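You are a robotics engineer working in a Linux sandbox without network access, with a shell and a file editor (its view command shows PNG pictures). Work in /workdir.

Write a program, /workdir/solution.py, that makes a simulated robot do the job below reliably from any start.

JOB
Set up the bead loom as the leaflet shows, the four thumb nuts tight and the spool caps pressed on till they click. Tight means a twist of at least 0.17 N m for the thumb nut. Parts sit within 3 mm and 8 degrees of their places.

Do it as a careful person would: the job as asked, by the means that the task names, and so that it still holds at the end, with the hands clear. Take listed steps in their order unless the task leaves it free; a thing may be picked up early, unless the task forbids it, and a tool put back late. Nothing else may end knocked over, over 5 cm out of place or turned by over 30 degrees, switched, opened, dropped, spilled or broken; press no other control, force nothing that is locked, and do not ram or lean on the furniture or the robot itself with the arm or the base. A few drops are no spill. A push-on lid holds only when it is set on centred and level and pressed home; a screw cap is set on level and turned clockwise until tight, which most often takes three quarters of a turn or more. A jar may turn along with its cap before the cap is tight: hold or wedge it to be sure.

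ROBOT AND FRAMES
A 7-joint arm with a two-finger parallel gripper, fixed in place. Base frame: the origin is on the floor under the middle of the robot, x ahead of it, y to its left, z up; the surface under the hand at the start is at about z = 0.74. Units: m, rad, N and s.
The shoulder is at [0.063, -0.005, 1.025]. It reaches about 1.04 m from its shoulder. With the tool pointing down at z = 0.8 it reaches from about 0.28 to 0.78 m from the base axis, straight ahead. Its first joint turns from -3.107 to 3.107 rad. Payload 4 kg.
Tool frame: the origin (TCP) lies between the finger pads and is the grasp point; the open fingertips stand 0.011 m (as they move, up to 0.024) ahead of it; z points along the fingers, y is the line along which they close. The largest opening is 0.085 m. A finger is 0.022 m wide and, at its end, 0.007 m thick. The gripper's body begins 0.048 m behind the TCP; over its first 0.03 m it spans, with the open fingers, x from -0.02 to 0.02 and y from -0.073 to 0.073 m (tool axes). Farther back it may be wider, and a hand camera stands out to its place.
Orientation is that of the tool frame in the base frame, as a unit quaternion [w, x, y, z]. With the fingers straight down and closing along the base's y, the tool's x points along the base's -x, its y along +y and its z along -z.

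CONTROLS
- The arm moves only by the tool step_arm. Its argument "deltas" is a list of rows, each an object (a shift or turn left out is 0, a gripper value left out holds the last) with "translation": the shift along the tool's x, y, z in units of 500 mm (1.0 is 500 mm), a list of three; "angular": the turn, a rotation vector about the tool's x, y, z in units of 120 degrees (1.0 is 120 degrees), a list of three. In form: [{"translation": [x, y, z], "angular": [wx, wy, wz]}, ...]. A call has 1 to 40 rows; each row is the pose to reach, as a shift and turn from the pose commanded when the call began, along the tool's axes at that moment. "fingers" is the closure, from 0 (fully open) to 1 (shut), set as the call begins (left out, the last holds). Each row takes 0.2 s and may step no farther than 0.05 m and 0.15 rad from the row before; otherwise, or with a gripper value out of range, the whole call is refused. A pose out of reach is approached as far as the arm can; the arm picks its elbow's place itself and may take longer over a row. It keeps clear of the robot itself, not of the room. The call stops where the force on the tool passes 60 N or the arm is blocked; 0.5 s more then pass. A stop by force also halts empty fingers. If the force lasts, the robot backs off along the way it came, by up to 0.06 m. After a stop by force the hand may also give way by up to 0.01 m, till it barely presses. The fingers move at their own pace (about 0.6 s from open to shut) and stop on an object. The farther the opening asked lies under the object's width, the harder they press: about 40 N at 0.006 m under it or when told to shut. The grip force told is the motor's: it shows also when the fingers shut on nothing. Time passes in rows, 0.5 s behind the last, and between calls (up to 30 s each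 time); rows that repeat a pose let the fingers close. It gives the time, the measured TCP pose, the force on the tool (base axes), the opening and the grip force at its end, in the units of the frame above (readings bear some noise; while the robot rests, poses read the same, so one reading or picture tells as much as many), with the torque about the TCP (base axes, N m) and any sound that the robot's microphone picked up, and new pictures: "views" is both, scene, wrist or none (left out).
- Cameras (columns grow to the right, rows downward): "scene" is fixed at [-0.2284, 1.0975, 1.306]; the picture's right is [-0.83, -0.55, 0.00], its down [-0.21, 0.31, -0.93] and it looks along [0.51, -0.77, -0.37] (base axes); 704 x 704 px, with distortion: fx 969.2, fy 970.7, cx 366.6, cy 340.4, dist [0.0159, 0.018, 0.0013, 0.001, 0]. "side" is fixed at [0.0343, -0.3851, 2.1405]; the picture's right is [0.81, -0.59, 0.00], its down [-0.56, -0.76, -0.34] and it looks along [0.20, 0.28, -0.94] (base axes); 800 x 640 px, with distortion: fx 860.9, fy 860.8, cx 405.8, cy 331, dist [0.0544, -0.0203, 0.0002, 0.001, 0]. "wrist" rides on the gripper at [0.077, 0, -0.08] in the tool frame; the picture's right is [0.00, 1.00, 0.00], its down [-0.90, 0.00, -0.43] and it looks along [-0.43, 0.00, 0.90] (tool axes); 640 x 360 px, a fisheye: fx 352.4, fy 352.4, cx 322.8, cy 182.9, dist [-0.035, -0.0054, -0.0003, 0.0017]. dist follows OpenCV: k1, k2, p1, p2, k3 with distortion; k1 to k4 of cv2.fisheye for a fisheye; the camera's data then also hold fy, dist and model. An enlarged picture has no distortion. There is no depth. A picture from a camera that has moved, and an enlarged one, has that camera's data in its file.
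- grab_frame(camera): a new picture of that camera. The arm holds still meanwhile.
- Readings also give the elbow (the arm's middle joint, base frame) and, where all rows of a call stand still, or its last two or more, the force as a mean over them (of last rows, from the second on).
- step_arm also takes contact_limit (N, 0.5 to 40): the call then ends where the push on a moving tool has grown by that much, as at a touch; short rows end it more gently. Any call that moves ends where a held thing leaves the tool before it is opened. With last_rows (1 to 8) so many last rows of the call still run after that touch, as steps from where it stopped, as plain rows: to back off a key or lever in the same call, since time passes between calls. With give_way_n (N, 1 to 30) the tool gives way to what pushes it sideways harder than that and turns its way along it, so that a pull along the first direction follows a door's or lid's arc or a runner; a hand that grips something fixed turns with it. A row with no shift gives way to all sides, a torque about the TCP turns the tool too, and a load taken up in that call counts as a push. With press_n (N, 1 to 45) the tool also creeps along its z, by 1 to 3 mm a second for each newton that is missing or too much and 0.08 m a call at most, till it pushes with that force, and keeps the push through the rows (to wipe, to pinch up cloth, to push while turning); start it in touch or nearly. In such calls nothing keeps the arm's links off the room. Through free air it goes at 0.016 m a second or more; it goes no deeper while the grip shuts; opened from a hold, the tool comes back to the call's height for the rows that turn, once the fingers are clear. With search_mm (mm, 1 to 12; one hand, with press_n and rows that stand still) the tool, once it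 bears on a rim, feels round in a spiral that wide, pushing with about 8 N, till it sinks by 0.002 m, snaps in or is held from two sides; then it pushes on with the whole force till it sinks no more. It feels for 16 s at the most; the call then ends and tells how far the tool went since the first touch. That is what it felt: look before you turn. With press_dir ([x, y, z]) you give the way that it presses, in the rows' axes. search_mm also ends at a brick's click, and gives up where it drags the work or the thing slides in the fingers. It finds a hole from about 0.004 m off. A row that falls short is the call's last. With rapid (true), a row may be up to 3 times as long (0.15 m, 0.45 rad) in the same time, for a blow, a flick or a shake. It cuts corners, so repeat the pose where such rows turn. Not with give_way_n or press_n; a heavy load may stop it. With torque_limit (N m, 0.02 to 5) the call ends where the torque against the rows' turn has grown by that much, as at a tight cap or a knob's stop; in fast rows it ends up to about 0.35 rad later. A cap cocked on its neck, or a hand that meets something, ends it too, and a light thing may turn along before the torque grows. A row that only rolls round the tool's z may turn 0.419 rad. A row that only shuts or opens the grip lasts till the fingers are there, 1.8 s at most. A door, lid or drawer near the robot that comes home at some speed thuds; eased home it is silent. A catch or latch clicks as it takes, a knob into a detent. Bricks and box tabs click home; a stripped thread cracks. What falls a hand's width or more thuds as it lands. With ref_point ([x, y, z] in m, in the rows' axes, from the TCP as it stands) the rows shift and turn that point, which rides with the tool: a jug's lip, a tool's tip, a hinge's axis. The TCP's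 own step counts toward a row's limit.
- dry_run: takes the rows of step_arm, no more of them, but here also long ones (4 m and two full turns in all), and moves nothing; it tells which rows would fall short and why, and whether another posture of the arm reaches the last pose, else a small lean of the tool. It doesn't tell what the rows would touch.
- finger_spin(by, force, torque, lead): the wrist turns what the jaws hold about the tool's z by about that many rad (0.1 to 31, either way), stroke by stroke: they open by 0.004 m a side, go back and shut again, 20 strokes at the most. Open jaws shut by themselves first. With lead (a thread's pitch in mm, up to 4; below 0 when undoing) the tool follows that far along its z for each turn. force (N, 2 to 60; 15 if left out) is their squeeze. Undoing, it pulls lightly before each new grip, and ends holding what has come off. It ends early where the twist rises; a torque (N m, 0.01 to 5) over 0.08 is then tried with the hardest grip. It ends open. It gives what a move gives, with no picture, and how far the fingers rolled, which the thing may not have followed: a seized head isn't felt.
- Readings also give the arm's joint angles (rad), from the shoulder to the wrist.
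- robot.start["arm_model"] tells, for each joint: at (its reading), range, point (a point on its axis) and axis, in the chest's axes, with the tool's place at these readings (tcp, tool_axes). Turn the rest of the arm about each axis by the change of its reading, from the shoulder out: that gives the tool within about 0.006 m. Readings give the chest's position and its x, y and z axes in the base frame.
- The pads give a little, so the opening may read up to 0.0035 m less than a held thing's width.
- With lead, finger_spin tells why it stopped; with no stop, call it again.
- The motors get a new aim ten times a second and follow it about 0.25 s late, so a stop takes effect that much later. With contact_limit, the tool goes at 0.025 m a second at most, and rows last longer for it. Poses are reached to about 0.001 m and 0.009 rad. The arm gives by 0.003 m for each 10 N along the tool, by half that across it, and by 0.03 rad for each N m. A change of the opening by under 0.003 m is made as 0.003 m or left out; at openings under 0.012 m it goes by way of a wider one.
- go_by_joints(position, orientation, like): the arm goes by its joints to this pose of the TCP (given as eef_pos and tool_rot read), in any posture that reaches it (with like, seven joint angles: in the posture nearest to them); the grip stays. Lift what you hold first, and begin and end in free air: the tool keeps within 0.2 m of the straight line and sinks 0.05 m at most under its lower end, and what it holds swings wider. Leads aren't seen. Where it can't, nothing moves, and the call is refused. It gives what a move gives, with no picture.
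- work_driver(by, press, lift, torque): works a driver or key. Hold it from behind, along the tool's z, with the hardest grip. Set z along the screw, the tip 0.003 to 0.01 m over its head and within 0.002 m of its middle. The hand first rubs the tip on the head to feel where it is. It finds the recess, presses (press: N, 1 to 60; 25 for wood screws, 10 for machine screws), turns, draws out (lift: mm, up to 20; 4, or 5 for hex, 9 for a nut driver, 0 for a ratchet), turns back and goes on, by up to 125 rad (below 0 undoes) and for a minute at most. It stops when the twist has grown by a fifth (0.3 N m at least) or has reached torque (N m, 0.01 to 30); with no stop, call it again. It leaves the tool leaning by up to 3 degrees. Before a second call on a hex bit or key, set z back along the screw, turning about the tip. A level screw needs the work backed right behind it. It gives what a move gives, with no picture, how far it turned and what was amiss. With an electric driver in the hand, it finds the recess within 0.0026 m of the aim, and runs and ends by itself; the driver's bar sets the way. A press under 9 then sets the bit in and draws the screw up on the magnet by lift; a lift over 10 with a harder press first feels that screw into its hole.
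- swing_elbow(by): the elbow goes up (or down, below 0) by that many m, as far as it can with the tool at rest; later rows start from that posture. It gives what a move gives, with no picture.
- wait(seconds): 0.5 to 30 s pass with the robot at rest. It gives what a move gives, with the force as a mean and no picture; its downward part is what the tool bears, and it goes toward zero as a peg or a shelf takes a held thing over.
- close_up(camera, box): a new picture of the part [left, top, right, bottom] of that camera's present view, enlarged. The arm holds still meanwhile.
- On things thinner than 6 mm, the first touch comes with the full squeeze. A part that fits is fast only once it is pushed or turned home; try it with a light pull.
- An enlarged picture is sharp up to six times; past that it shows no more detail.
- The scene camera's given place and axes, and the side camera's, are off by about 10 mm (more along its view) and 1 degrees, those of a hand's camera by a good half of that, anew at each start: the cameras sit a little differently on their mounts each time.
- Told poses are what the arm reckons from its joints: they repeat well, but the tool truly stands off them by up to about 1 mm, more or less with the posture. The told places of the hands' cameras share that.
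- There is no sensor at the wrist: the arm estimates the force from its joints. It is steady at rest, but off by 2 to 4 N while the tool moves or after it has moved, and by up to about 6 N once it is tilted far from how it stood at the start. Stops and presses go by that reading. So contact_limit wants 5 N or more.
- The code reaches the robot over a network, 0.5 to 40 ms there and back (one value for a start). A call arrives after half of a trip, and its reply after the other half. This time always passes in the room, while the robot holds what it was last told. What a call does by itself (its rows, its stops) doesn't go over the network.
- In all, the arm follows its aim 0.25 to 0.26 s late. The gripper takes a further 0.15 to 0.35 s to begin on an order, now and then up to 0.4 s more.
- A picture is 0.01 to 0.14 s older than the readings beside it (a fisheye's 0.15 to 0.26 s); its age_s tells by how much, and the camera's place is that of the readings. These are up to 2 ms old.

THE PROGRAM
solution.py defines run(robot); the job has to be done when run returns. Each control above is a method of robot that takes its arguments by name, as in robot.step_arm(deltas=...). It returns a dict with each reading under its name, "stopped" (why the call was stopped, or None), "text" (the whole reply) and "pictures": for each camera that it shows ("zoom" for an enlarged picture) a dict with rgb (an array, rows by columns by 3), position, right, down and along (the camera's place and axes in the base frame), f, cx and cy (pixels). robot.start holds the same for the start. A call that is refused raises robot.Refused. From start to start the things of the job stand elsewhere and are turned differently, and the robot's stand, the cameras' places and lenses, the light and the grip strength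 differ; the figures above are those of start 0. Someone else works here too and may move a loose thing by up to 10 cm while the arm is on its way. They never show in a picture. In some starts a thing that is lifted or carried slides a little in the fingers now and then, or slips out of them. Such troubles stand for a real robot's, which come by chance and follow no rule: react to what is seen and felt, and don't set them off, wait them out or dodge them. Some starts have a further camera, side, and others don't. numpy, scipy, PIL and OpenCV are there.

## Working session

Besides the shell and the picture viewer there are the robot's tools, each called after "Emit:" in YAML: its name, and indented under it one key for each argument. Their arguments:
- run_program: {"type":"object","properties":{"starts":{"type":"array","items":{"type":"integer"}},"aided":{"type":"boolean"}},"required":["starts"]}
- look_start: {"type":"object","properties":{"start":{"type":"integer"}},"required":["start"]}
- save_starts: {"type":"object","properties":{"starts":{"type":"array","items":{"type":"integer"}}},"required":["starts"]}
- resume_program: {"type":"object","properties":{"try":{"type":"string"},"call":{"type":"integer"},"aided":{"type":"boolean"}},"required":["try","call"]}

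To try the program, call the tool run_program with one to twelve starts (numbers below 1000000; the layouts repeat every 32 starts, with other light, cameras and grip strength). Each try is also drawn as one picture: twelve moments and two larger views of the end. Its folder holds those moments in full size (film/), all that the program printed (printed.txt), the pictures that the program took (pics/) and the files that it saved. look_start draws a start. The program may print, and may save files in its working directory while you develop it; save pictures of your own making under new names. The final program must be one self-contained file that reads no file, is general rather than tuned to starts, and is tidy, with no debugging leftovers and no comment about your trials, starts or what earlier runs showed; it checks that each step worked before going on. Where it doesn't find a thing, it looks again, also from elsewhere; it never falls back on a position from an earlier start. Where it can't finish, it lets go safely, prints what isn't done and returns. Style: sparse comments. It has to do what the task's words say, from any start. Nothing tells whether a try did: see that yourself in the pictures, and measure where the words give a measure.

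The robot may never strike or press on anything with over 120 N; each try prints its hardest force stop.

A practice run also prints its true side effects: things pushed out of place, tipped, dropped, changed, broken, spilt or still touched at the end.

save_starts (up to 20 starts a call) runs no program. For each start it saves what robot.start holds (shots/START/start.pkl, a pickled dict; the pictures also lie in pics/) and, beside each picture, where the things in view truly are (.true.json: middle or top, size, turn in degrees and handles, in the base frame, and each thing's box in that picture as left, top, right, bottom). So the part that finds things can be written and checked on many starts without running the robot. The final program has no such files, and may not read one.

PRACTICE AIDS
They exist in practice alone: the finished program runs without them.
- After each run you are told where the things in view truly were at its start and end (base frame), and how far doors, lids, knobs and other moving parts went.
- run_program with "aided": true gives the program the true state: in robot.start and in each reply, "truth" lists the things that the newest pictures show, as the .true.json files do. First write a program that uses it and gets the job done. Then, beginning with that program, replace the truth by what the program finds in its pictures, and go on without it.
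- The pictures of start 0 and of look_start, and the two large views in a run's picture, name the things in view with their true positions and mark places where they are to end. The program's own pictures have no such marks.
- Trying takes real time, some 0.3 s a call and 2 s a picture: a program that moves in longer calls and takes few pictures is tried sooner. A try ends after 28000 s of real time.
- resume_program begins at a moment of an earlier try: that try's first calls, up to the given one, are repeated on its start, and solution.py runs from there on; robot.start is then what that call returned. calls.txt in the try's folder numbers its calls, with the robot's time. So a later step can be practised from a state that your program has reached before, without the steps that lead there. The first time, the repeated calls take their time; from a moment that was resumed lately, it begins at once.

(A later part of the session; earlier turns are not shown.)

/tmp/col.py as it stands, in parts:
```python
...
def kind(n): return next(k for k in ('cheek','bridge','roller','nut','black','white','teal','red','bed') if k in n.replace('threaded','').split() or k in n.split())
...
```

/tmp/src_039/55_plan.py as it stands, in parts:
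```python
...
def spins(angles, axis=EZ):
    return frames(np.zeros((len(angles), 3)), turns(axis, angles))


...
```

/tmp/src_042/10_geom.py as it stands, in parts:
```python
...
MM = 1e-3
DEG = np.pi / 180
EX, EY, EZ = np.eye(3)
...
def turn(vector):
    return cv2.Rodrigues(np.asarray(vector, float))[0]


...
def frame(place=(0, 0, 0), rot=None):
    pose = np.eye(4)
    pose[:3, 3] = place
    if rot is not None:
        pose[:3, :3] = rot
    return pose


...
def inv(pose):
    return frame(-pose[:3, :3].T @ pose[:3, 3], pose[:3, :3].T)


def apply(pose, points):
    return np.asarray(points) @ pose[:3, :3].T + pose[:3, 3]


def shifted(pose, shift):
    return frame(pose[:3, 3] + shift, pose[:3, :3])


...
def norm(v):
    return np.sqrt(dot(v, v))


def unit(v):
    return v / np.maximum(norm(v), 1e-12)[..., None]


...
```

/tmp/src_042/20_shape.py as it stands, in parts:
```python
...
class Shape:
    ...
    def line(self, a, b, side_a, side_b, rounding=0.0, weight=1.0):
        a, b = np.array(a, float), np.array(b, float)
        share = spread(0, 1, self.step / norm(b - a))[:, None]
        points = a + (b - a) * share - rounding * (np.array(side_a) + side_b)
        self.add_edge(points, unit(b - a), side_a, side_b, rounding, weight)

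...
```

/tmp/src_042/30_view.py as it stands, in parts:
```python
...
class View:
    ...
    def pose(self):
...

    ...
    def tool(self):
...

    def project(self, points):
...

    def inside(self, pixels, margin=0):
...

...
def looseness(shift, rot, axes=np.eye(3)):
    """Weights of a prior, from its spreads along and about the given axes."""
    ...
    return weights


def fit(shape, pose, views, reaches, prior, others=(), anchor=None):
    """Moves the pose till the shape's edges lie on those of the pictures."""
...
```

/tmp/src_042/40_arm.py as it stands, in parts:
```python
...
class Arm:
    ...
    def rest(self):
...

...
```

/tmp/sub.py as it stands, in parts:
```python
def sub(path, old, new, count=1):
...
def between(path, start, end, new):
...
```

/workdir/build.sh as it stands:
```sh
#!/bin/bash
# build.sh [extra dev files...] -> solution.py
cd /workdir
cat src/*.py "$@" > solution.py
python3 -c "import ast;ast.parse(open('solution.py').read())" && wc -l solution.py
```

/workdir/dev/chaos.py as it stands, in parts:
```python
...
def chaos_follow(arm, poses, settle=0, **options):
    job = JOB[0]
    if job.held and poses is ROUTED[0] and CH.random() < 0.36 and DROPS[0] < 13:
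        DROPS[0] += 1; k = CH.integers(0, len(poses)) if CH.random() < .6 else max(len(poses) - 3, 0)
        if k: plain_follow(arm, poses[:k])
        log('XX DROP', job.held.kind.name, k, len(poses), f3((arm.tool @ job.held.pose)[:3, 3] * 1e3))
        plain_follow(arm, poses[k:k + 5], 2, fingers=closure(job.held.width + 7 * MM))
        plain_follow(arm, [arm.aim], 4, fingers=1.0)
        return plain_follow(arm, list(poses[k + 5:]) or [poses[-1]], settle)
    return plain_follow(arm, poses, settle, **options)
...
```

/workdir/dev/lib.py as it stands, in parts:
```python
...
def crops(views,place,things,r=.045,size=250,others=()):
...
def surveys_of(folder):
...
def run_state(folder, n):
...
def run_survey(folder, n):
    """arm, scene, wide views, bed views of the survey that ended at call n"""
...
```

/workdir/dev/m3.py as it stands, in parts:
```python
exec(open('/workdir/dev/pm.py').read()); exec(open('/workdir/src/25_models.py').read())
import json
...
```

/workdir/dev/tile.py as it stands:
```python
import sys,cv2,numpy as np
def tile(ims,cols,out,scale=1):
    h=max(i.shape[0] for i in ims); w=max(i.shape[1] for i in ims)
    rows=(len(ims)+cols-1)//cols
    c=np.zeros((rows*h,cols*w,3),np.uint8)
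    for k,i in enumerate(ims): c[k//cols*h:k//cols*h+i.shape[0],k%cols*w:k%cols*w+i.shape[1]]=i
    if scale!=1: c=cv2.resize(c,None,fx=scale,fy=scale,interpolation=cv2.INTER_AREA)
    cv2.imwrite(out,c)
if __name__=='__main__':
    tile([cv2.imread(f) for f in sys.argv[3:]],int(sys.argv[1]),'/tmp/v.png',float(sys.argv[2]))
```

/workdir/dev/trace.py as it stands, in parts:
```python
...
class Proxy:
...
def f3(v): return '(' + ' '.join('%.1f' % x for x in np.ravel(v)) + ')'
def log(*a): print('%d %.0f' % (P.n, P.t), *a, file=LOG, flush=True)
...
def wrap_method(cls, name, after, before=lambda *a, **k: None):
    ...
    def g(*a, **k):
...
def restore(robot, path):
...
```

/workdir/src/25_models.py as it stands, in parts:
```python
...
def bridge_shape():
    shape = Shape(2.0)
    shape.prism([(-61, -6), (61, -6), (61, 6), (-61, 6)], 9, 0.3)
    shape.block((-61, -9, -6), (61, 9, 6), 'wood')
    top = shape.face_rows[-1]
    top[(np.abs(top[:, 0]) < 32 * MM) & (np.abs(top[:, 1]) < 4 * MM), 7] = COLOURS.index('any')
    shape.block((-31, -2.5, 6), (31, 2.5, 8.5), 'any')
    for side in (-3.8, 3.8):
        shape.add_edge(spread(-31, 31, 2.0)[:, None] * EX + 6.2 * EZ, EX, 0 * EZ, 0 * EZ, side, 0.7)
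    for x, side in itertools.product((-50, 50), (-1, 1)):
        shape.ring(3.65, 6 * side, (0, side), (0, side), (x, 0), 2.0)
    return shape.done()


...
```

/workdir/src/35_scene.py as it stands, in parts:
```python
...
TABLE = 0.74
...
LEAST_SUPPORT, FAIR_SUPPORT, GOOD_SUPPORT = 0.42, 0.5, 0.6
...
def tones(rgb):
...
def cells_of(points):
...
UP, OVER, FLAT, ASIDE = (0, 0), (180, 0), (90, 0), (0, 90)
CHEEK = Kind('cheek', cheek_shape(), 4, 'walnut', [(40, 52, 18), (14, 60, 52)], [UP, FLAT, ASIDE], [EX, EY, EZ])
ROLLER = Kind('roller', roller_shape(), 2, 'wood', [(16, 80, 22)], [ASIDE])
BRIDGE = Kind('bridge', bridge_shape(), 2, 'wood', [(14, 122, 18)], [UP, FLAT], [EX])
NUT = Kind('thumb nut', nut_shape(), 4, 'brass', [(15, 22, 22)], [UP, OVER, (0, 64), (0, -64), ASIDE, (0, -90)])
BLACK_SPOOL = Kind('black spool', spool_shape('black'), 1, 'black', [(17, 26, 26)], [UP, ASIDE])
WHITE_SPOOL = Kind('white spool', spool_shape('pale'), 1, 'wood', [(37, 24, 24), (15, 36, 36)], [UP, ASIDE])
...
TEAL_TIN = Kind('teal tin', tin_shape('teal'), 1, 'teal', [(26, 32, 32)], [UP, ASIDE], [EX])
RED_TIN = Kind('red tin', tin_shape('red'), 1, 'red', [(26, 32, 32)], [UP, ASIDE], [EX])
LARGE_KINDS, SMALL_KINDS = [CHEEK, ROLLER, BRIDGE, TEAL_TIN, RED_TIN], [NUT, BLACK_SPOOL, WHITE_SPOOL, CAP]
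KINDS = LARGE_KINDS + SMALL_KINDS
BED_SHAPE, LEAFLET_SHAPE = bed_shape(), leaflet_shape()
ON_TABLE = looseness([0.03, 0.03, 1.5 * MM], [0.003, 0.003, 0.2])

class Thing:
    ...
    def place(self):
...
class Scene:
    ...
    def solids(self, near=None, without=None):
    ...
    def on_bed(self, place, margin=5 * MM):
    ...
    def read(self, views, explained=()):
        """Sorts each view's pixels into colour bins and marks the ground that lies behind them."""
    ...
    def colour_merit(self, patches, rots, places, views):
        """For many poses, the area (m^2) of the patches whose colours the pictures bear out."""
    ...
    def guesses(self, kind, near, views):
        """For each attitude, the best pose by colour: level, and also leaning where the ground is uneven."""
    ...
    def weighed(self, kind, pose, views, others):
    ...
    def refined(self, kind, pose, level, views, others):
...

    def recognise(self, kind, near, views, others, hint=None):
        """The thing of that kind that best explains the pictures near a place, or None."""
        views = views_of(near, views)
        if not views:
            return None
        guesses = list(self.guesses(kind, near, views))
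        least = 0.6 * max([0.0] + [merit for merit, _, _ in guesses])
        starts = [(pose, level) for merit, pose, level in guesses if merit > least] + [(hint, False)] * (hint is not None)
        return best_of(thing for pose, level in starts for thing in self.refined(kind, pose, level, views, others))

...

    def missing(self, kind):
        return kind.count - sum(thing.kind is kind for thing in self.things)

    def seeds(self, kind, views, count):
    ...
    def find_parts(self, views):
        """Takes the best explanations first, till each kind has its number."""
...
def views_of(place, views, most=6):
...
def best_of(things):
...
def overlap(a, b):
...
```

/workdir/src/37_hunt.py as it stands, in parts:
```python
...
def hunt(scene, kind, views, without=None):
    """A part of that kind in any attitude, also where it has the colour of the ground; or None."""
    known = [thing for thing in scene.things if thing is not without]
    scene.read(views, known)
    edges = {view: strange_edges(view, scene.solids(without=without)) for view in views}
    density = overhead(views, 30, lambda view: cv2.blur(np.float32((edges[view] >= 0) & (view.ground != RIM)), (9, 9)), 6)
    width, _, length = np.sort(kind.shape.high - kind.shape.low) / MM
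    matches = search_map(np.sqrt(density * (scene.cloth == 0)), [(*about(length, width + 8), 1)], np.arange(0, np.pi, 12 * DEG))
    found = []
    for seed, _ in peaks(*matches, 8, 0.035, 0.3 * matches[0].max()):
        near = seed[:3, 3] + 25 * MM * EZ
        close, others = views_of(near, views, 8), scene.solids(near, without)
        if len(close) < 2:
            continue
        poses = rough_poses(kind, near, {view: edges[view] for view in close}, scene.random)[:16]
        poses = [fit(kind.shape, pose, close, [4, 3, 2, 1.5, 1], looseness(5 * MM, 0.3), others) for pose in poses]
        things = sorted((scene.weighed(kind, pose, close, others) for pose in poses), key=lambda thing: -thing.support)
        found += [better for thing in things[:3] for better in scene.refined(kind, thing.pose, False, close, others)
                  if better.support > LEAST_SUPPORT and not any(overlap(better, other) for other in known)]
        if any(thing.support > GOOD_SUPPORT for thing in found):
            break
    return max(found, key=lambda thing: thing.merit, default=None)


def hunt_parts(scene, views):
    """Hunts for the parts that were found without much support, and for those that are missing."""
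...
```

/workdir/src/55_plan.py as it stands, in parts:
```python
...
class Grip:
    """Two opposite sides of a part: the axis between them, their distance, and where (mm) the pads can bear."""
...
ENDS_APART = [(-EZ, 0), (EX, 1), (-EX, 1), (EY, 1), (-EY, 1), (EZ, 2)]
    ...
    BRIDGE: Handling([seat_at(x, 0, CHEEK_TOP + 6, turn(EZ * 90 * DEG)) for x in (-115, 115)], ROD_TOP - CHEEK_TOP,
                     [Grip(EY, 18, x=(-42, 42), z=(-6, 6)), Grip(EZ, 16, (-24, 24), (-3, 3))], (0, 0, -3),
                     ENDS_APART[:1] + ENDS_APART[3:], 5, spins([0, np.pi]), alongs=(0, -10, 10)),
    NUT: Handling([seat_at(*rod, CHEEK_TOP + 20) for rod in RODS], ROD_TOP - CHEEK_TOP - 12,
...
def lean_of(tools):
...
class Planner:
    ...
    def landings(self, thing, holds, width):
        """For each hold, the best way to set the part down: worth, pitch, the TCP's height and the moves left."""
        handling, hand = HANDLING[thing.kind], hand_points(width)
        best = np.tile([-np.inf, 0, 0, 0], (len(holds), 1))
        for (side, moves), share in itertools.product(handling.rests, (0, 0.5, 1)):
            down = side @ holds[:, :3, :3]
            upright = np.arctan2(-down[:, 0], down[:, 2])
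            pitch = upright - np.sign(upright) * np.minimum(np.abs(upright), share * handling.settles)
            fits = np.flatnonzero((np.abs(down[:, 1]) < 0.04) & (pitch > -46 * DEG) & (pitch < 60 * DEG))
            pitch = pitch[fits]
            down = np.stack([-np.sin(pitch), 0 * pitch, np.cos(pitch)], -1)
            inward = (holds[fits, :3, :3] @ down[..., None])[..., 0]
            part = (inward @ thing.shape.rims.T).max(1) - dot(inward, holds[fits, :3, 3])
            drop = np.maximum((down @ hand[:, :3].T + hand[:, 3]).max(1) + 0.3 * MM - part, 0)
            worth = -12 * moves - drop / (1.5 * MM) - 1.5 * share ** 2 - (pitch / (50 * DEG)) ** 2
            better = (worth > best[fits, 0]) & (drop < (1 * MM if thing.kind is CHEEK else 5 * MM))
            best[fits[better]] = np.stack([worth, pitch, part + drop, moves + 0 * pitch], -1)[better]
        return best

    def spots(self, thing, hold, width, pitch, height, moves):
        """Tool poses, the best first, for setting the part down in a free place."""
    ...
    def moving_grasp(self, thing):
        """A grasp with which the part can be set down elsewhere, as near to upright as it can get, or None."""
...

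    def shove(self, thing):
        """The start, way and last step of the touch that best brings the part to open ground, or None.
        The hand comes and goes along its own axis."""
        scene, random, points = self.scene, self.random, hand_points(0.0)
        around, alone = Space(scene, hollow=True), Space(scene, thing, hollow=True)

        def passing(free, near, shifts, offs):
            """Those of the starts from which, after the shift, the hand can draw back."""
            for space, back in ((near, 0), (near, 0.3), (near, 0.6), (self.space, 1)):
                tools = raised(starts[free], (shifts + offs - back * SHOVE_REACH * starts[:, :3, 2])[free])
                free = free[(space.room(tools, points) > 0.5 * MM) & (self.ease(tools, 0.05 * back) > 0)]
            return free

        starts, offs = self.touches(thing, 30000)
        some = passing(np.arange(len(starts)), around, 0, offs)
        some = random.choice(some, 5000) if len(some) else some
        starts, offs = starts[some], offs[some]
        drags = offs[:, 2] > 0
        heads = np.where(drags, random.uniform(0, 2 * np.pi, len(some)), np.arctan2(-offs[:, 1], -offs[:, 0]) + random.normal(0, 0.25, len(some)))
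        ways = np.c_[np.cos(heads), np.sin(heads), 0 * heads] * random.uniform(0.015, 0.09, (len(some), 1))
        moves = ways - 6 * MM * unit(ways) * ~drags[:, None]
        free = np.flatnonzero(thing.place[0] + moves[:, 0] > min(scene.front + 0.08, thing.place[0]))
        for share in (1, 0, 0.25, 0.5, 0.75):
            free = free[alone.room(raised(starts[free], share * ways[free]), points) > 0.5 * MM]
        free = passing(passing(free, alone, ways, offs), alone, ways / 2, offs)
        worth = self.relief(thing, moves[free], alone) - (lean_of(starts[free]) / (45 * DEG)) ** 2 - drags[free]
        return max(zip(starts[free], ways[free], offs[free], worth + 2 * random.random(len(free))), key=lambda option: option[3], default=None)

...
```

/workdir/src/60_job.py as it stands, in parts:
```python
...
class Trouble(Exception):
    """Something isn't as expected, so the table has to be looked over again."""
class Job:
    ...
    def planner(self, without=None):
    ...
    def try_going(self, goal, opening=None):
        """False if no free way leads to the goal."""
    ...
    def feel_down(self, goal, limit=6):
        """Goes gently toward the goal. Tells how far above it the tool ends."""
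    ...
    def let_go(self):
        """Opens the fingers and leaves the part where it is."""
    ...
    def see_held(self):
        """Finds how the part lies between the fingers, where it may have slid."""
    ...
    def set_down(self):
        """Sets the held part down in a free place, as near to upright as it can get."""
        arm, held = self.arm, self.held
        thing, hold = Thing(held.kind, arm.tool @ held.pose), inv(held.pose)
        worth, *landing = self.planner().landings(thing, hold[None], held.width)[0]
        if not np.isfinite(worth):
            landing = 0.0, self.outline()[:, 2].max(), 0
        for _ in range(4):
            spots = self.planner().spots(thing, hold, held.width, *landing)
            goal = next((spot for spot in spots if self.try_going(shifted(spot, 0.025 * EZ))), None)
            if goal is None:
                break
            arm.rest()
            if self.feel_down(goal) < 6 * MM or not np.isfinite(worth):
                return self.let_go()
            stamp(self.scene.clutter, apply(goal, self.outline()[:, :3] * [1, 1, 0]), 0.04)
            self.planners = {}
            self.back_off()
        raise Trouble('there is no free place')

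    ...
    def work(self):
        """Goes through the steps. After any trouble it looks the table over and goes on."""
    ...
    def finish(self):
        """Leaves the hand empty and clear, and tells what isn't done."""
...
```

```bash
cd /workdir; grep -v "unconfirmed\| bed (" runs/044_start87/log.txt | grep -A22 "done cheek 4" | cut -c1-150; echo; cat runs/04[02]_start*/log.txt runs/039_start*/log.txt | grep " held " | python3 -c "
import sys,re,numpy as np
v=np.array([[float(x) for x in re.findall(r'-?\d+\.\d',l.split('held')[1])[:6]] for l in sys.stdin])
d=np.hypot(v[:,0],v[:,2]); print(len(v),np.sort(d)[-14:].round(1),np.sort(abs(v[:,4]))[-10:])"; grep -h "HUNT" runs/044_start*/log.txt | grep -v "roller 3[0-9] None None" | wc -l;  grep -h "HUNT" runs/044_start*/log.txt | awk '{$1="";$2="";print}' | grep -v "bridge\|roller" | cut -c1-90 | head -50
```

```text
310 488 -- done cheek 4
314 494 inspect roller (392.9 341.2 760.8) tilt 91 moved (0.6 0.2 0.8) sup 0.61 
320 502 pick True lean 1 fit w 22.0/22.0 F 25.0 q3 -0.17
321 508 XX DROP roller 29 32 (604.3 -54.1 868.8)
323 512 XX slip at (558.5 -82.5 893.3) front 240
323 512 XX watch_hold Trouble('the roller slipped out of the fingers')
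384 574 HUNT roller 36 None (560.6 -1.7 774.7) tilt 90 sup 0.62
388 609 confirm roller sup 0.57 col -0.06
388 609 HUNT roller 2 0.62 (559.6 -1.2 775.4) tilt 90 sup 0.57
388 609 inspect roller (560.9 -1.9 775.2) tilt 91 moved (0.4 -0.3 0.5) sup 0.57 SEAT (-105.3 -0.4 -32.6) False
394 630 pick True lean 1 fit w 22.0/22.0 F 25.2 q3 0.31
395 632 XX DROP roller 6 9 (556.6 -48.7 846.0)
397 635 XX slip at (559.7 -82.6 892.5) front 240
397 635 XX watch_hold Trouble('the roller slipped out of the fingers')
457 696 HUNT teal tin 36 0.50 (336.5 446.4 757.1) tilt 31 sup 0.67
457 696 HUNT roller 36 None (539.9 -72.6 774.4) tilt 90 sup 0.55
462 732 inspect roller (539.6 -72.3 774.1) tilt 90 moved (-0.3 0.4 -0.3) sup 0.69 SEAT (-34.7 -20.5 -33.2) False
469 746 pick True lean 15 down w 22.0/22.0 F 28.6 q3 0.91
471 747 held (0.2 -0.1 0.1)(-0.0 -0.0 -0.0) sup 0.79
477 762 set down (468.5 -512.0 751.1) tilt 90 lean 6
477 762 -- done roller 4
483 772 inspect roller (446.6 340.7 760.1) tilt 90 moved (0.6 0.6 0.3) sup 0.66 
489 780 pick True lean 2 fit w 21.6/22.0 F 24.5 q3 -0.29

87
  HUNT thumb nut 36 0.48 (508.0 -314.8 756.7) tilt 2 sup 0.51
  HUNT red tin 36 0.49 (441.6 294.0 760.0) tilt 5 sup 0.50
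  HUNT teal tin 36 0.50 (387.9 185.2 755.1) tilt 22 sup 0.53
  HUNT red tin 36 0.49 (441.8 294.2 760.0) tilt 5 sup 0.50
  HUNT teal tin 36 0.44 (306.8 454.3 757.8) tilt 31 sup 0.64
  HUNT teal tin 36 0.43 (307.0 454.4 759.0) tilt 31 sup 0.68
  HUNT teal tin 36 None (306.9 454.5 758.4) tilt 31 sup 0.65
  HUNT teal tin 36 0.44 (307.0 454.3 757.9) tilt 31 sup 0.64
  HUNT teal tin 36 0.43 (306.6 454.2 758.0) tilt 32 sup 0.64
  HUNT teal tin 36 0.42 (305.7 457.7 757.8) tilt 30 sup 0.65
  HUNT teal tin 36 0.43 (305.2 458.0 757.4) tilt 30 sup 0.65
  HUNT teal tin 36 0.50 (336.5 446.4 757.1) tilt 31 sup 0.67
  HUNT teal tin 36 0.45 (335.0 449.0 753.8) tilt 26 sup 0.62
  HUNT teal tin 36 0.43 (335.7 448.1 756.3) tilt 26 sup 0.67
  HUNT teal tin 36 0.47 (335.6 448.2 757.5) tilt 27 sup 0.65
  HUNT teal tin 36 0.40 (335.9 450.8 752.4) tilt 25 sup 0.54
  HUNT cheek 36 None (373.9 -101.3 791.3) tilt 90 sup 0.74
  HUNT white spool 36 None None
  HUNT black spool 36 None (394.8 -262.1 765.1) tilt 2 sup 0.60
  HUNT white spool 36 None None
  HUNT black spool 36 None (394.7 -262.5 764.7) tilt 1 sup 0.60
  HUNT black spool 36 None (392.8 -264.1 765.0) tilt 2 sup 0.59
  HUNT black spool 36 None (392.8 -264.0 765.1) tilt 1 sup 0.61
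  HUNT cheek 2 0.79 (762.1 152.3 747.9) tilt 90 sup 0.58
  HUNT thumb nut 36 None (518.0 -215.6 751.1) tilt 65 sup 0.56
  HUNT black spool 36 None (392.9 -264.0 764.9) tilt 2 sup 0.61
  HUNT black spool 36 None (392.4 -260.9 764.5) tilt 2 sup 0.60
  HUNT black spool 36 None (392.3 -260.8 764.6) tilt 2 sup 0.62
  HUNT thumb nut 36 0.45 (310.5 -13.0 758.5) tilt 124 sup 0.49
  HUNT teal tin 36 0.50 (453.2 401.3 753.3) tilt 13 sup 0.48
  HUNT thumb nut 36 0.43 (518.3 -215.9 751.1) tilt 65 sup 0.60
  HUNT thumb nut 36 0.48 (497.6 -474.0 748.8) tilt 4 sup 0.49
  HUNT thumb nut 36 0.50 (628.7 -273.2 752.0) tilt 68 sup 0.62
  HUNT thumb nut 2 0.61 (541.6 -343.0 757.5) tilt 2 sup 0.60
  HUNT white spool 36 None (531.0 -60.7 780.3) tilt 1 sup 0.57
  HUNT teal tin 36 0.42 (391.0 501.9 756.8) tilt 23 sup 0.71
  HUNT spool cap 36 0.44 (414.4 -65.5 747.2) tilt 90 sup 0.64
  HUNT teal tin 36 0.50 (391.0 501.9 756.7) tilt 23 sup 0.71
  HUNT spool cap 36 0.45 (414.3 -65.6 746.9) tilt 89 sup 0.64
  HUNT thumb nut 36 0.47 (498.0 -131.1 747.1) tilt 3 sup 0.45
  HUNT cheek 36 None (513.9 -96.9 755.9) tilt 72 sup 0.72
  HUNT thumb nut 36 0.46 (498.1 -130.5 748.1) tilt 4 sup 0.44
  HUNT cheek 36 None (513.9 -96.9 756.1) tilt 72 sup 0.75
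  HUNT thumb nut 36 0.46 (498.0 -131.2 747.2) tilt 2 sup 0.46
  HUNT cheek 36 None (513.9 -97.1 755.7) tilt 72 sup 0.75
  HUNT cheek 36 None (596.9 -313.8 762.9) tilt 93 sup 0.74
  HUNT cheek 36 None (460.7 84.2 747.4) tilt 88 sup 0.80
  HUNT cheek 0 0.80 None
  HUNT cheek 36 None (597.0 -313.8 762.8) tilt 93 sup 0.74Traceback (most recent call last):
  File "<string>", line 3, in <module>
    v=np.array([[float(x) for x in re.findall(r'-?\d+\.\d',l.split('held')[1])[:6]] for l in sys.stdin])
ValueError: setting an array element with a sequence. The requested array has an inhomogeneous shape after 1 dimensions. The detected shape was (662,) + inhomogeneous part.
```

```bash
cd /workdir; grep -v "unconfirmed\| bed (" runs/044_start87/log.txt | awk '$1>489 && $1<660' | cut -c1-150; echo; cat runs/04[02]_start*/log.txt runs/039_start*/log.txt | grep " held (" | python3 -c "
import sys,re,numpy as np
v=np.array([[float(x) for x in re.findall(r'-?\d+\.\d',l.split('held')[1])[:6]] for l in sys.stdin])
d=np.hypot(v[:,0],v[:,2]); print(len(v),np.sort(d)[-14:].round(1),np.sort(abs(v[:,4]))[-10:])"; python3 - <<'E'
exec(open('/workdir/dev/lib.py').read())
f='044_start89'
for n in surveys_of(f)[:12]:
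    arm,S=run_state(f,n); print(n,[(t.kind.name[:5],(t.place*1e3).round().astype(int).tolist(),round(float(t.support),2)) for t in S.loose if t.kind in (BLACK_SPOOL,WHITE_SPOOL)])
E
```

```text
490 786 XX DROP roller 25 28 (615.5 -50.2 860.5)
492 789    ! step_arm heard: thud F [0.6, 0.6, 1.3] w 0.0
492 789 XX slip at (559.7 -82.6 882.7) front 240
492 789 XX watch_hold Trouble('the roller slipped out of the fingers')
499 801 unwind (1.1 0.5 -0.0 1.0 0.0 1.6 1.6)
557 857 HUNT roller 36 None None
562 894 inspect roller (468.3 -510.9 751.1) tilt 90 moved (0.2 0.1 0.6) sup 0.68 
568 904 pick True lean 2 fit w 21.6/22.0 F 24.5 q3 0.52
573 913 held (2.0 -0.1 0.3)(-0.0 0.1 -0.1) sup 0.70
582 929 held (0.2 0.0 -0.1)(-0.0 0.0 0.0) sup 0.73
582 929 slide True off (0.2 0.3 0.7)(0.0 0.6 -0.5) F (-0.6 1.5 4.4)
588 935 confirm roller sup 0.64 col -0.02
588 935 inspect roller (558.7 -107.7 807.3) tilt 90 moved (-0.4 -0.2 0.5) sup 0.64 SEAT (0.9 -0.1 0.1) True
588 935 -- done roller 4
647 996 confirm roller sup 0.61 col -0.02
647 996 HUNT roller 36 None None
647 996 -- done roller 5
647 996 XX advance Trouble('no roller is in sight')

639 [ 1.7  1.8  1.8  1.9  2.9  3.4  3.5  3.7  3.8  4.   4.   4.3  4.8 10.2] [ 1.9  2.   2.   2.   3.   3.1  6.   8.1 12.4 14.6]
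60 [('white', [313, -421, 765], 0.69), ('black', [395, -262, 765], 0.6)]
133 [('black', [313, -421, 765], 0.68), ('white', [395, -263, 765], 0.55)]
208 [('black', [314, -421, 766], 0.66), ('white', [395, -262, 765], 0.57)]
299 [('black', [313, -421, 765], 0.67)]
428 [('black', [313, -421, 765], 0.68), ('white', [395, -262, 765], 0.57)]
502 [('black', [313, -420, 765], 0.64), ('white', [395, -262, 765], 0.57)]
580 [('white', [313, -421, 765], 0.68), ('black', [395, -263, 765], 0.6)]
704 [('black', [313, -421, 765], 0.68), ('white', [395, -263, 765], 0.57)]
878 [('white', [308, -420, 765], 0.68), ('black', [393, -264, 765], 0.59)]
1024 [('white', [308, -420, 765], 0.66), ('black', [393, -264, 765], 0.61)]
1101 [('black', [308, -421, 765], 0.66), ('white', [393, -264, 765], 0.59)]
1211 [('black', [308, -420, 765], 0.68), ('white', [392, -264, 765], 0.58)]
```

```bash
cd /workdir; cat > /tmp/c.py <<'E'
exec(open('/workdir/dev/lib.py').read())
f='044_start89'; rows=[]
for n in (60,133):
    arm,S,wide,near=run_survey(f,n); views=wide+near
    sp=[t for t in S.loose if t.kind in (BLACK_SPOOL,WHITE_SPOOL)]
    S.loose=[t for t in S.loose if t not in sp]; S.read(views,S.things)
    for t in sp:
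        vs=views_of(t.place,views); o=S.solids(t.place)
        print(n,(t.place*1e3).round(),[(k.name,'%.2f'%(S.weighed(k,t.pose,vs,o).colours/t.shape.radius**2)) for k in (BLACK_SPOOL,WHITE_SPOOL)], 'tone',S.tone.round(2))
        rows.append(crops(vs,t.place,[],r=.035,size=170))
        for v in vs[:3]:
            side=unit((v.pose[:3,3]-t.place)*[1,1,0]); p=v.project(t.place+13.3*MM*side); print('    ',(tones(cv2.blur(v.rgb,(5,5)))[int(p[1]),int(p[0])]-S.tone).round(2) if v.inside(p) else None)
    print([ (np.array(s)*1e3).round() for s in S.seeds(BLACK_SPOOL,views,2)])
cv2.imwrite('/tmp/v.png',np.vstack(rows))
E
python3 /tmp/c.py
```

```text
60 [ 313. -421.  765.] [('black spool', '1.17'), ('white spool', '0.83')] tone [4.87 0.1  0.16]
     [-1.49  0.06 -0.05]
     [-1.69  0.05 -0.02]
     [-1.72  0.02 -0.06]
60 [ 395. -262.  765.] [('black spool', '0.00'), ('white spool', '0.67')] tone [4.87 0.1  0.16]
     [ 0.13 -0.01  0.  ]
     [ 0.13 -0.    0.  ]
     [-0.05 -0.01  0.01]
[array([ 314., -420.,  757.]), array([ 294., -434.,  757.])]
133 [ 313. -421.  765.] [('black spool', '1.11'), ('white spool', '0.73')] tone [4.84 0.1  0.16]
     [-1.52  0.   -0.  ]
     [-1.63  0.05  0.02]
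     [-1.55  0.04 -0.12]
133 [ 395. -263.  765.] [('black spool', '-0.08'), ('white spool', '0.62')] tone [4.84 0.1  0.16]
     [ 0.06 -0.   -0.  ]
     [ 0.17 -0.01  0.01]
     [ 0.04 -0.   -0.  ]
[array([ 314., -422.,  757.])]
```

```bash
cd /workdir; cat > /tmp/c.py <<'E'
exec(open('/workdir/dev/lib.py').read())
f='044_start89'; rows=[]
for n in (60,580):
    arm,S,wide,near=run_survey(f,n); views=wide+near
    S.loose=[t for t in S.loose if t.kind in LARGE_KINDS]; S.read(views,S.things)
    for k in (BLACK_SPOOL,WHITE_SPOOL):
      for s in S.seeds(k,views,2):
        vs=views_of(s,views)
        t=S.recognise(k,s,views,S.solids(s))
        print(n,k.name,(s*1e3).round(),[ '%.2f'%(m/k.shape.radius**2) for m,p,l in S.guesses(k,s,vs)],t and ((t.place*1e3).round(),'%.2f'%t.pose[2,2],'sup %.2f col %.2f merit %.2f'%(t.support,t.colours/k.shape.radius**2,t.merit/k.shape.radius**2)))
E
python3 /tmp/c.py
```

```text
60 black spool [ 314. -420.  757.] ['0.85', '0.88'] (array([ 313., -421.,  765.]), '1.00', 'sup 0.69 col 0.87 merit 1.85')
60 black spool [ 294. -434.  757.] [] None
60 white spool [ 314. -420.  760.] ['0.80', '0.84'] (array([ 313., -421.,  765.]), '1.00', 'sup 0.68 col 0.82 merit 1.94')
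60 white spool [ 394. -264.  760.] ['0.65'] (array([ 395., -262.,  765.]), '1.00', 'sup 0.57 col 0.66 merit 1.41')
60 white spool [ 310. -424.  755.] ['0.80', '0.83'] (array([ 313., -421.,  765.]), '1.00', 'sup 0.69 col 0.83 merit 1.98')
60 white spool [ 392. -268.  755.] ['0.66'] (array([ 395., -262.,  765.]), '1.00', 'sup 0.58 col 0.67 merit 1.43')
580 black spool [ 314. -420.  757.] ['0.79', '0.82'] (array([ 313., -421.,  765.]), '1.00', 'sup 0.68 col 0.83 merit 1.76')
580 black spool [602. 172. 757.] [] None
580 white spool [ 314. -420.  760.] ['0.77', '0.80'] (array([ 313., -421.,  765.]), '1.00', 'sup 0.68 col 0.80 merit 1.89')
580 white spool [ 394. -264.  760.] ['0.69'] (array([ 394., -262.,  765.]), '1.00', 'sup 0.59 col 0.70 merit 1.52')
580 white spool [ 310. -424.  755.] ['0.76', '0.80'] (array([ 313., -421.,  765.]), '1.00', 'sup 0.68 col 0.80 merit 1.88')
580 white spool [ 392. -272.  755.] ['0.70'] (array([ 394., -262.,  765.]), '1.00', 'sup 0.59 col 0.69 merit 1.50')
```

```bash
cd /workdir; python3 - <<'E'
exec(open('/workdir/dev/sub.py').read())
P='src/55_plan.py'; J='src/60_job.py'; S='src/35_scene.py'; M='src/25_models.py'; H='src/37_hunt.py'
sub(M,"    for side in (-3.8, 3.8):","    shape.line((-31, 0, 10), (31, 0, 10), EZ, EZ, weight=0)\n    for side in (-3.8, 3.8):")
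sub(S,"[(14, 122, 18)], [UP, FLAT], [EX])","[(14, 122, 18)], [UP, FLAT, ASIDE, OVER, (145, 0), (-145, 0)], [EX])")
sub(S,"KINDS = LARGE_KINDS + SMALL_KINDS\n","KINDS = LARGE_KINDS + SMALL_KINDS\nTWINS = {BLACK_SPOOL: WHITE_SPOOL, WHITE_SPOOL: BLACK_SPOOL, TEAL_TIN: RED_TIN, RED_TIN: TEAL_TIN}\n")
between(S,'    def recognise(self','    def missing(self','''    def vetted(self, thing, views):
        """The thing, or None where its twin of another colour explains the pictures better."""
        if thing is None or thing.kind not in TWINS:
            return thing
        views = views_of(thing.place, views, len(views))
        own, twin = (self.colour_merit(kind.shape.face, thing.pose[None, :3, :3], thing.place[None], views)[0]
                     for kind in (thing.kind, TWINS[thing.kind]))
        return thing if own >= twin else None

    def recognise(self, kind, near, views, others, hint=None):
        """The thing of that kind that best explains the pictures near a place, or None."""
        close = views_of(near, views)
        if not close:
            return None
        guesses = list(self.guesses(kind, near, close))
        least = 0.6 * max([0.0] + [merit for merit, _, _ in guesses])
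        starts = [(pose, level) for merit, pose, level in guesses if merit > least] + [(hint, False)] * (hint is not None)
        return self.vetted(best_of(thing for pose, level in starts for thing in self.refined(kind, pose, level, close, others)), views)

    def confirm(self, kind, poses, views, others):
        """The thing of that kind that lies at one of the poses, perhaps turned over, or None."""
        close, prior, things = views_of(poses[0][:3, 3], views), looseness(2 * MM, 0.05), []
        for pose, flip in itertools.product(poses if close else [], kind.flips):
            pose = fit(kind.shape, pose @ flip, close, [2, 1.5, 1, 0.7, 0.5, 0.4], prior, others)
            things.append(self.weighed(kind, pose, close, others))
        things = [thing for thing in things if thing.support > LEAST_SUPPORT]
        return self.vetted(max(things, key=lambda thing: thing.merit, default=None), views)

''')
sub(H,"if better.support > LEAST_SUPPORT and not any(overlap(better, other) for other in known)]",
      "if better.support > LEAST_SUPPORT and scene.vetted(better, views) and not any(overlap(better, other) for other in known)]")
sub(P,"""Grip(EZ, 16, (-24, 24), (-3, 3))], (0, 0, -3),
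                     ENDS_APART[:1] + ENDS_APART[3:], 5, spins([0, np.pi]), alongs=(0, -10, 10)),""",
"""Grip(EZ, 16, (-24, 24), (-3, 3), (2, 2))], (0, 0, -3),
                     ENDS_APART[:3] + [(EY, 2), (-EY, 2), (EZ, 2)], 0, spins([0, np.pi]), alongs=(0, -10, 10)),""")
sub(P,"""            better = (worth > best[fits, 0]) & (drop < (1 * MM if thing.kind is CHEEK else 5 * MM))
""","""            tall = (thing.shape.rims @ side).max() > 20 * MM
            better = (worth > best[fits, 0]) & (drop < (1 * MM if tall else 5 * MM))
""")
between(J,'        for _ in range(4):\n            spots = self','    def shove(self','''        spots = self.planner().spots(thing, hold, held.width, *landing)
        goal = next((spot for spot in spots if self.try_going(shifted(spot, 0.025 * EZ))), None)
        if goal is None:
            raise Trouble('there is no free place')
        arm.rest()
        arrived = any(self.feel_down(goal) < 6 * MM for _ in range(2))
        self.let_go()
        if not arrived:
            raise Trouble(f'the {held.kind.name} came down too soon')

''')
sub('dev/chaos.py',"        if k: plain_follow","        if not job.scene.on_bed(poses[-1][:3, 3], .03): k = min(k, max(len(poses) - 10, 0))\n        if k: plain_follow")
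E
cat > /tmp/c.py <<'E'
exec(open('/workdir/dev/lib.py').read())
import time
# replay part finding on recorded first surveys
for f in sys.argv[1:]:
    for n in surveys_of(f)[:1]:
        arm,S,wide,near=run_survey(f,n); views=wide+near; old=S.loose; S.loose=[]; t0=time.time()
        S.find_parts(views); k=len(S.loose); hunt_parts(S,views); out=[]
        for t in S.loose:
            o=min(old,key=lambda o:norm(o.place-t.place))
            if o.kind is not t.kind or norm(o.place-t.place)>2.5*MM or (t.kind is BRIDGE and t.pose[2,2]<.95): out.append((t.kind.name,o.kind.name,((t.place-o.place)*1e3).round(),round(t.pose[2,2],2),round(t.support,2)))
        print(f,k,len(S.loose),out,'%.0f s'%(time.time()-t0),flush=True)
E
(python3 /tmp/c.py 044_start8{5,6,7,8} 042_start4{1,3} > /tmp/s1.txt 2>&1 &); python3 /tmp/c.py 044_start{89,90,91,92} 042_start4{7,8} > /tmp/s2.txt 2>&1; sleep 20; cat /tmp/s1.txt /tmp/s2.txt
```

```text
044_start85 18 18 [] 55 s
044_start86 18 18 [] 26 s
044_start87 18 18 [] 30 s
044_start88 18 18 [] 23 s
042_start41 18 18 [] 28 s
044_start89 18 18 [('black spool', 'white spool', array([ 0., -0.,  0.]), np.float64(1.0), np.float64(0.69)), ('white spool', 'black spool', array([-0., -0., -0.]), np.float64(1.0), np.float64(0.58))] 24 s
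044_start90 18 18 [] 37 s
044_start91 18 18 [] 25 s
044_start92 18 18 [] 22 s
042_start47 18 18 [] 25 s
042_start48 18 18 [] 24 s
```

```bash
cd /workdir; cat > /tmp/c.py <<'E'
exec(open('/workdir/dev/lib.py').read())
import time
rng=np.random.default_rng(0)
f='044_start85'; arm,S=run_state(f,surveys_of(f)[3])
t=[t for t in S.loose if t.kind is BRIDGE][0]; S.loose=[t]
for att in BRIDGE.attitudes[1:]:
  for rep in range(3):
    t.pose=frame([rng.uniform(.42,.65),rng.uniform(.25,.4),0],turn(EZ*rng.uniform(0,6.3))@att); r=apply(t.pose,t.shape.rims); t.pose[2,3]=TABLE+S.floor[cells_of(r)].max()-r[:,2].min(); out=[]
    for k in range(4):
        out.append('tilt %.0f/%.0f'%(np.arccos(t.pose[2,2])/DEG,np.arcsin(abs(t.pose[2,0]))/DEG))
        if t.pose[2,2]>.99: break
        pl=Planner(arm.kinematics,S,rng,t); g=pl.moving_grasp(t)
        if g is None: out.append('NONE'); break
        w,*land=pl.landings(t,g.hold[None],g.width)[0]; sp=pl.spots(t,g.hold,g.width,*land)
        out.append('(w%.0f lean %.0f->%.0f x%.0f)'%(g.width*1e3,lean_of(g.pose@g.hold)/DEG,land[0]/DEG,g.hold[0,3]*1e3)); t.pose=sp[0]@inv(g.hold)
    print(*out)
E
python3 /tmp/c.py; grep " survey n" runs/044_start85/log.txt | cut -c1-30 | head -12
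```

```text
tilt 90/0 (w16 lean 34->56 x-18) tilt 90/90 (w18 lean 52->-38 x-8) tilt 0/0
tilt 90/0 (w16 lean 34->56 x11) tilt 90/nan (w18 lean 56->-34 x7) tilt 0/0
tilt 90/0 (w16 lean 30->60 x-6) tilt 90/nan (w18 lean 60->-30 x-13) tilt 0/0
tilt 90/90 (w18 lean 37->53 x-18) tilt nan/0
tilt 90/90 (w18 lean 53->-37 x-5) tilt 0/0
tilt 90/90 (w18 lean 2->-2 x-48) tilt 90/nan (w18 lean 57->33 x-16) tilt 0/0
tilt 180/0 (w18 lean 43->47 x-12) tilt 90/90 (w18 lean 45->45 x-15) tilt 0/0
tilt 180/0 (w18 lean 40->50 x-13) tilt 90/90 (w18 lean 57->33 x-8) tilt 0/0
tilt 180/0 (w18 lean 46->-44 x-10) tilt 90/90 (w18 lean 38->52 x-14) tilt 0/0
tilt 145/0 (w18 lean 60->-38 x10) tilt 90/90 (w18 lean 60->-30 x-7) tilt 0/0
tilt 145/0 NONE
tilt 145/0 (w18 lean 35->-2 x-28) tilt 180/0 (w18 lean 47->43 x-13) tilt 90/90 (w18 lean 37->53 x-8) tilt 0/0
tilt 145/0 NONE
tilt 145/0 (w18 lean 59->40 x37) tilt 90/90 (w18 lean 38->52 x17) tilt 0/0
tilt 145/0 (w18 lean 35->-1 x-11) tilt 180/0 (w18 lean 47->-43 x-9) tilt 90/90 (w18 lean 34->56 x-8) tilt 0/0
61 70 survey n 18 fix (-2.2 -4
274 415 survey n 14 fix (-2.2 
416 648 survey n 12 fix (-2.2 
489 759 survey n 12 fix (-2.2 
565 874 survey n 12 fix (-2.2 
645 1012 survey n 12 fix (-2.2
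785 1257 survey n 11 fix (-2.2
863 1382 survey n 11 fix (-2.2
941 1493 survey n 11 fix (-2.2
1015 1598 survey n 11 fix (-2.
1147 1823 survey n 11 fix (-2.
1223 1936 survey n 11 fix (-2./tmp/c.py:10: RuntimeWarning: invalid value encountered in arcsin
  out.append('tilt %.0f/%.0f'%(np.arccos(t.pose[2,2])/DEG,np.arcsin(abs(t.pose[2,0]))/DEG))
/tmp/c.py:10: RuntimeWarning: invalid value encountered in arccos
  out.append('tilt %.0f/%.0f'%(np.arccos(t.pose[2,2])/DEG,np.arcsin(abs(t.pose[2,0]))/DEG))
```

```bash
cd /workdir; cat > /tmp/x.py <<'E'
def experiment(robot):
    job = restore(robot, '/workdir/runs/044_start85/state0785.pkl')
    plain = Job.next_kind
    job.next_kind = lambda: k if (k := plain(job)) in (CHEEK, ROLLER, BRIDGE) else None
    job.work(); job.finish()
E
./build.sh dev/trace.py /tmp/x.py
```

```text
2577 solution.py
```

Emit:
resume_program:
  try: "044_start85"
  call: 785

```text
start 85: the program ran to its end; ended at 1581 s after 205 calls; force stops 0; side effects: none; picture: runs/045_start85/film.png
truly, at the start (base frame, m): loom bed middle [0.541, -0.057, 0.791], turned -7.0 degrees; loom cheek middle [0.667, 0.4, 0.77], turned 1.0 degrees; loom cheek middle [0.681, 0.314, 0.779], turned 168.0 degrees; loom cheek middle [0.608, 0.341, 0.779], turned -150.0 degrees; loom cheek middle [0.69, 0.27, 0.779], turned -166.0 degrees; warp roller middle [0.547, 0.284, 0.76], turned 180.0 degrees; spring bridge middle [0.665, -0.335, 0.757], turned -180.0 degrees; black thread spool middle [0.406, -0.308, 0.765], turned 90.0 degrees; teal seed bead tin middle [0.386, 0.184, 0.756], turned -102.0 degrees; warp roller middle [0.493, 0.285, 0.76], turned 180.0 degrees; spring bridge middle [0.543, -0.2, 0.748], turned -77.0 degrees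; white thread spool middle [0.473, -0.439, 0.765], turned 135.0 degrees; red seed bead tin middle [0.442, 0.293, 0.76], turned -104.0 degrees; thumb nut middle [0.507, -0.316, 0.757], turned -152.0 degrees; thumb nut middle [0.553, -0.291, 0.757], turned 10.0 degrees; thumb nut middle [0.547, -0.376, 0.757], turned 152.0 degrees
truly, at the end (base frame, m): loom bed middle [0.543, -0.056, 0.791], turned -7.0 degrees; loom cheek middle [0.674, -0.021, 0.789], turned -7.0 degrees; loom cheek middle [0.426, 0.008, 0.789], turned 173.0 degrees; loom cheek middle [0.414, -0.091, 0.789], turned 173.0 degrees; loom cheek middle [0.662, -0.121, 0.789], turned -7.0 degrees; warp roller middle [0.408, -0.041, 0.807], turned 173.0 degrees; spring bridge middle [0.43, -0.042, 0.827], turned -7.0 degrees; black thread spool middle [0.406, -0.308, 0.765], turned 90.0 degrees; teal seed bead tin middle [0.386, 0.185, 0.756], turned -102.0 degrees; warp roller middle [0.679, -0.073, 0.807], turned 173.0 degrees; spring bridge middle [0.658, -0.07, 0.827], turned -7.0 degrees; white thread spool middle [0.473, -0.439, 0.765], turned 135.0 degrees; red seed bead tin middle [0.442, 0.293, 0.76], turned -104.0 degrees; thumb nut middle [0.507, -0.316, 0.757], turned -152.0 degrees; thumb nut middle [0.553, -0.291, 0.757], turned 10.0 degrees; thumb nut middle [0.547, -0.376, 0.757], turned 152.0 degrees
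Looking again: the bridge came down too soon.
Not done: 4 x thumb nut, 1 x black spool, 1 x white spool, 2 x spool cap, 1 x teal tin, 1 x red tin.
```

```bash
cd /workdir; grep -v "unconfirmed\| bed (" runs/045_start85/log.txt | head -34 | cut -c1-160
```

```text
6 1266 unwind (1.1 0.5 -0.0 1.0 0.0 1.6 1.6)
64 1322 HUNT teal tin 36 0.46 (387.8 185.2 754.6) tilt 22 sup 0.48
68 1356 inspect bridge (612.3 62.3 749.9) tilt 180 moved (0.5 -0.3 0.0) sup 0.75 
74 1368 pick True lean 49 down w 18.0/18.0 F 16.7 q3 -0.40
76 1369 held (-0.7 0.4 -0.1)(-0.2 0.7 0.3) sup 0.88
78 1378    ! step_arm stopped in row 3: the force on the tool changed by as much as was asked F [0.2, 0.1, -0.4] w 0.018
79 1379    ! step_arm stopped in row 2: the force on the tool changed by as much as was asked F [0.4, 0.8, -1.1] w 0.018
82 1383 XX set_down Trouble('the bridge came down too soon')
89 1398 unwind (1.1 0.6 -0.1 0.8 0.0 1.7 1.6)
147 1453 HUNT bridge 36 None (604.2 91.9 801.1) tilt 90 sup 0.68
151 1488 confirm bridge sup 0.57 col 0.16
151 1488 HUNT bridge 2 0.68 None
151 1488 inspect bridge (604.3 91.2 800.5) tilt 90 moved (0.1 -0.8 -0.6) sup 0.58 
157 1506 pick True lean 61 down w 18.0/18.0 F 17.7 q3 0.12
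159 1507 held (-2.9 0.3 5.1)(-0.0 5.8 0.2) sup 0.70
165 1525 set down (636.9 94.2 745.9) tilt 0 lean 23
165 1525 -- done bridge 7
169 1529 inspect bridge (634.8 93.4 745.4) tilt 0 moved (-2.0 -0.9 -0.5) sup 0.86 
175 1536 pick True lean 0 fit w 18.0/18.0 F 17.0 q3 0.07
180 1546 held (-0.4 0.5 4.2)(0.1 -0.3 -0.1) sup 0.76
188 1559 held (0.0 0.0 -0.0)(0.0 0.1 0.1) sup 0.83
188 1559 slide True off (-0.3 0.4 1.1)(0.0 0.3 0.1) F (-1.1 -0.1 3.6)
194 1566 confirm bridge sup 0.72 col -0.01
194 1566 inspect bridge (658.6 -69.9 824.7) tilt 0 moved (0.1 0.7 0.5) sup 0.72 SEAT (0.8 0.3 -0.8) True
194 1566 -- done bridge 7
194 1566 -- done bridge 8
198 1571 confirm roller sup 0.67 col -0.00
198 1571 inspect roller (408.9 -40.9 806.3) tilt 90 moved (1.3 -0.4 -1.0) sup 0.67 SEAT (1.0 -0.6 -0.7) True
202 1577 confirm roller sup 0.62 col -0.00
202 1577 inspect roller (680.0 -72.3 807.2) tilt 90 moved (-0.0 0.3 0.1) sup 0.62 SEAT (0.1 0.4 -0.2) True
202 1577 LOOKED OVER 8
205 1581 rss 367
205 1581 cpu 127
```

```bash
cd /workdir; cat >> dev/trace.py <<'E'
wrap_method(Job, 'feel_down', lambda b, r, job, g, *a: r > 1.5 * MM and log('   felt %.1f of %.1f' % (r * 1e3, (b[0] - g[2, 3]) * 1e3), 'F', f3(b[1]), f3(job.arm.force), 'lean %.0f' % (lean_of(g) / DEG)), lambda job, *a: (job.arm.tool[2, 3], job.arm.force))
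E
cat > /tmp/x.py <<'E'
def experiment(robot):
    job = restore(robot, '/workdir/runs/044_start85/state0785.pkl')
    def let_go():
        job.see_held(); log('lowest', apply(job.arm.tool @ job.held.pose, job.held.shape.rims)[:, 2].min(), job.arm.joints); raise SystemError
    job.let_go = let_go
    job.work()
E
./build.sh dev/trace.py /tmp/x.py; grep -h -B1 "set down" runs/04[2]_start*/log.txt runs/039_start*/log.txt | grep -c "set down";  grep -h -B1 "set down" runs/04[2]_start*/log.txt runs/039_start*/log.txt | grep -A1 "stopped" | cut -c1-150 | head -20
```

```text
2579 solution.py
61
```

Emit:
resume_program:
  try: "044_start85"
  call: 785

```text
start 85: the program ran to its end; ended at 1371 s after 80 calls; force stops 0; side effects: bridge is still touched; picture: runs/046_start85/film.png
truly, at the start (base frame, m): loom bed middle [0.541, -0.057, 0.791], turned -7.0 degrees; loom cheek middle [0.667, 0.4, 0.77], turned 1.0 degrees; loom cheek middle [0.681, 0.314, 0.779], turned 168.0 degrees; loom cheek middle [0.608, 0.341, 0.779], turned -150.0 degrees; loom cheek middle [0.69, 0.27, 0.779], turned -166.0 degrees; warp roller middle [0.547, 0.284, 0.76], turned 180.0 degrees; spring bridge middle [0.665, -0.335, 0.757], turned -180.0 degrees; black thread spool middle [0.406, -0.308, 0.765], turned 90.0 degrees; teal seed bead tin middle [0.386, 0.184, 0.756], turned -102.0 degrees; warp roller middle [0.493, 0.285, 0.76], turned 180.0 degrees; spring bridge middle [0.543, -0.2, 0.748], turned -77.0 degrees; white thread spool middle [0.473, -0.439, 0.765], turned 135.0 degrees; red seed bead tin middle [0.442, 0.293, 0.76], turned -104.0 degrees; thumb nut middle [0.507, -0.316, 0.757], turned -152.0 degrees; thumb nut middle [0.553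, -0.291, 0.757], turned 10.0 degrees; thumb nut middle [0.547, -0.376, 0.757], turned 152.0 degrees
truly, at the end (base frame, m): loom bed middle [0.543, -0.056, 0.791], turned -7.0 degrees; loom cheek middle [0.674, -0.021, 0.789], turned -7.0 degrees; loom cheek middle [0.426, 0.008, 0.789], turned 173.0 degrees; loom cheek middle [0.414, -0.091, 0.789], turned 173.0 degrees; loom cheek middle [0.662, -0.121, 0.789], turned -7.0 degrees; warp roller middle [0.408, -0.041, 0.807], turned 173.0 degrees; spring bridge middle [0.43, -0.042, 0.827], turned -7.0 degrees; black thread spool middle [0.406, -0.308, 0.765], turned 90.0 degrees; teal seed bead tin middle [0.386, 0.185, 0.756], turned -102.0 degrees; warp roller middle [0.679, -0.073, 0.807], turned 173.0 degrees; spring bridge middle [0.617, 0.102, 0.802], turned 1.0 degrees; white thread spool middle [0.473, -0.439, 0.765], turned 135.0 degrees; red seed bead tin middle [0.442, 0.293, 0.76], turned -104.0 degrees; thumb nut middle [0.507, -0.316, 0.757], turned -152.0 degrees; thumb nut middle [0.553, -0.291, 0.757], turned 10.0 degrees; thumb nut middle [0.547, -0.376, 0.757], turned 152.0 degrees
on.py", line 2118, in set_down
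    self.let_go()
    ~~~~~~~~~~~^^
  File "solution.py", line 2577, in let_go
    job.see_held(); log('lowest', apply(job.arm.tool @ job.held.pose, job.held.shape.rims)[:, 2].min(), job.arm.joints); raise SystemError
                                                                                                                         ^^^^^^^^^^^^^^^^^
SystemError
```

```bash
cd /workdir; grep -v "unconfirmed\| bed (" runs/046_start85/log.txt | head -12 | cut -c1-200
```

```text
6 1267 unwind (1.1 0.5 -0.0 1.0 0.0 1.6 1.6)
68 1347 inspect bridge (612.1 62.5 750.4) tilt 180 moved (0.4 -0.2 0.5) sup 0.67 
74 1359 pick True lean 49 down w 18.0/18.0 F 16.8 q3 -0.40
76 1360 held (-0.8 0.2 0.2)(-0.2 -0.7 0.2) sup 0.85
80 1371 held (-0.2 0.2 0.1)(-0.0 -0.5 0.1) sup 0.84
80 1371 lowest 0.7406102143285583 [-0.262  0.946 -0.089  1.368 -0.7    1.119 -0.942]
80 1371 XX set_down SystemError()
80 1371 Traceback (most recent call last):
  File "solution.py", line 2563, in run
    try: experiment(P)
         ~~~~~~~~~~^^^
  File "solution.py", line 2579, in experiment
```

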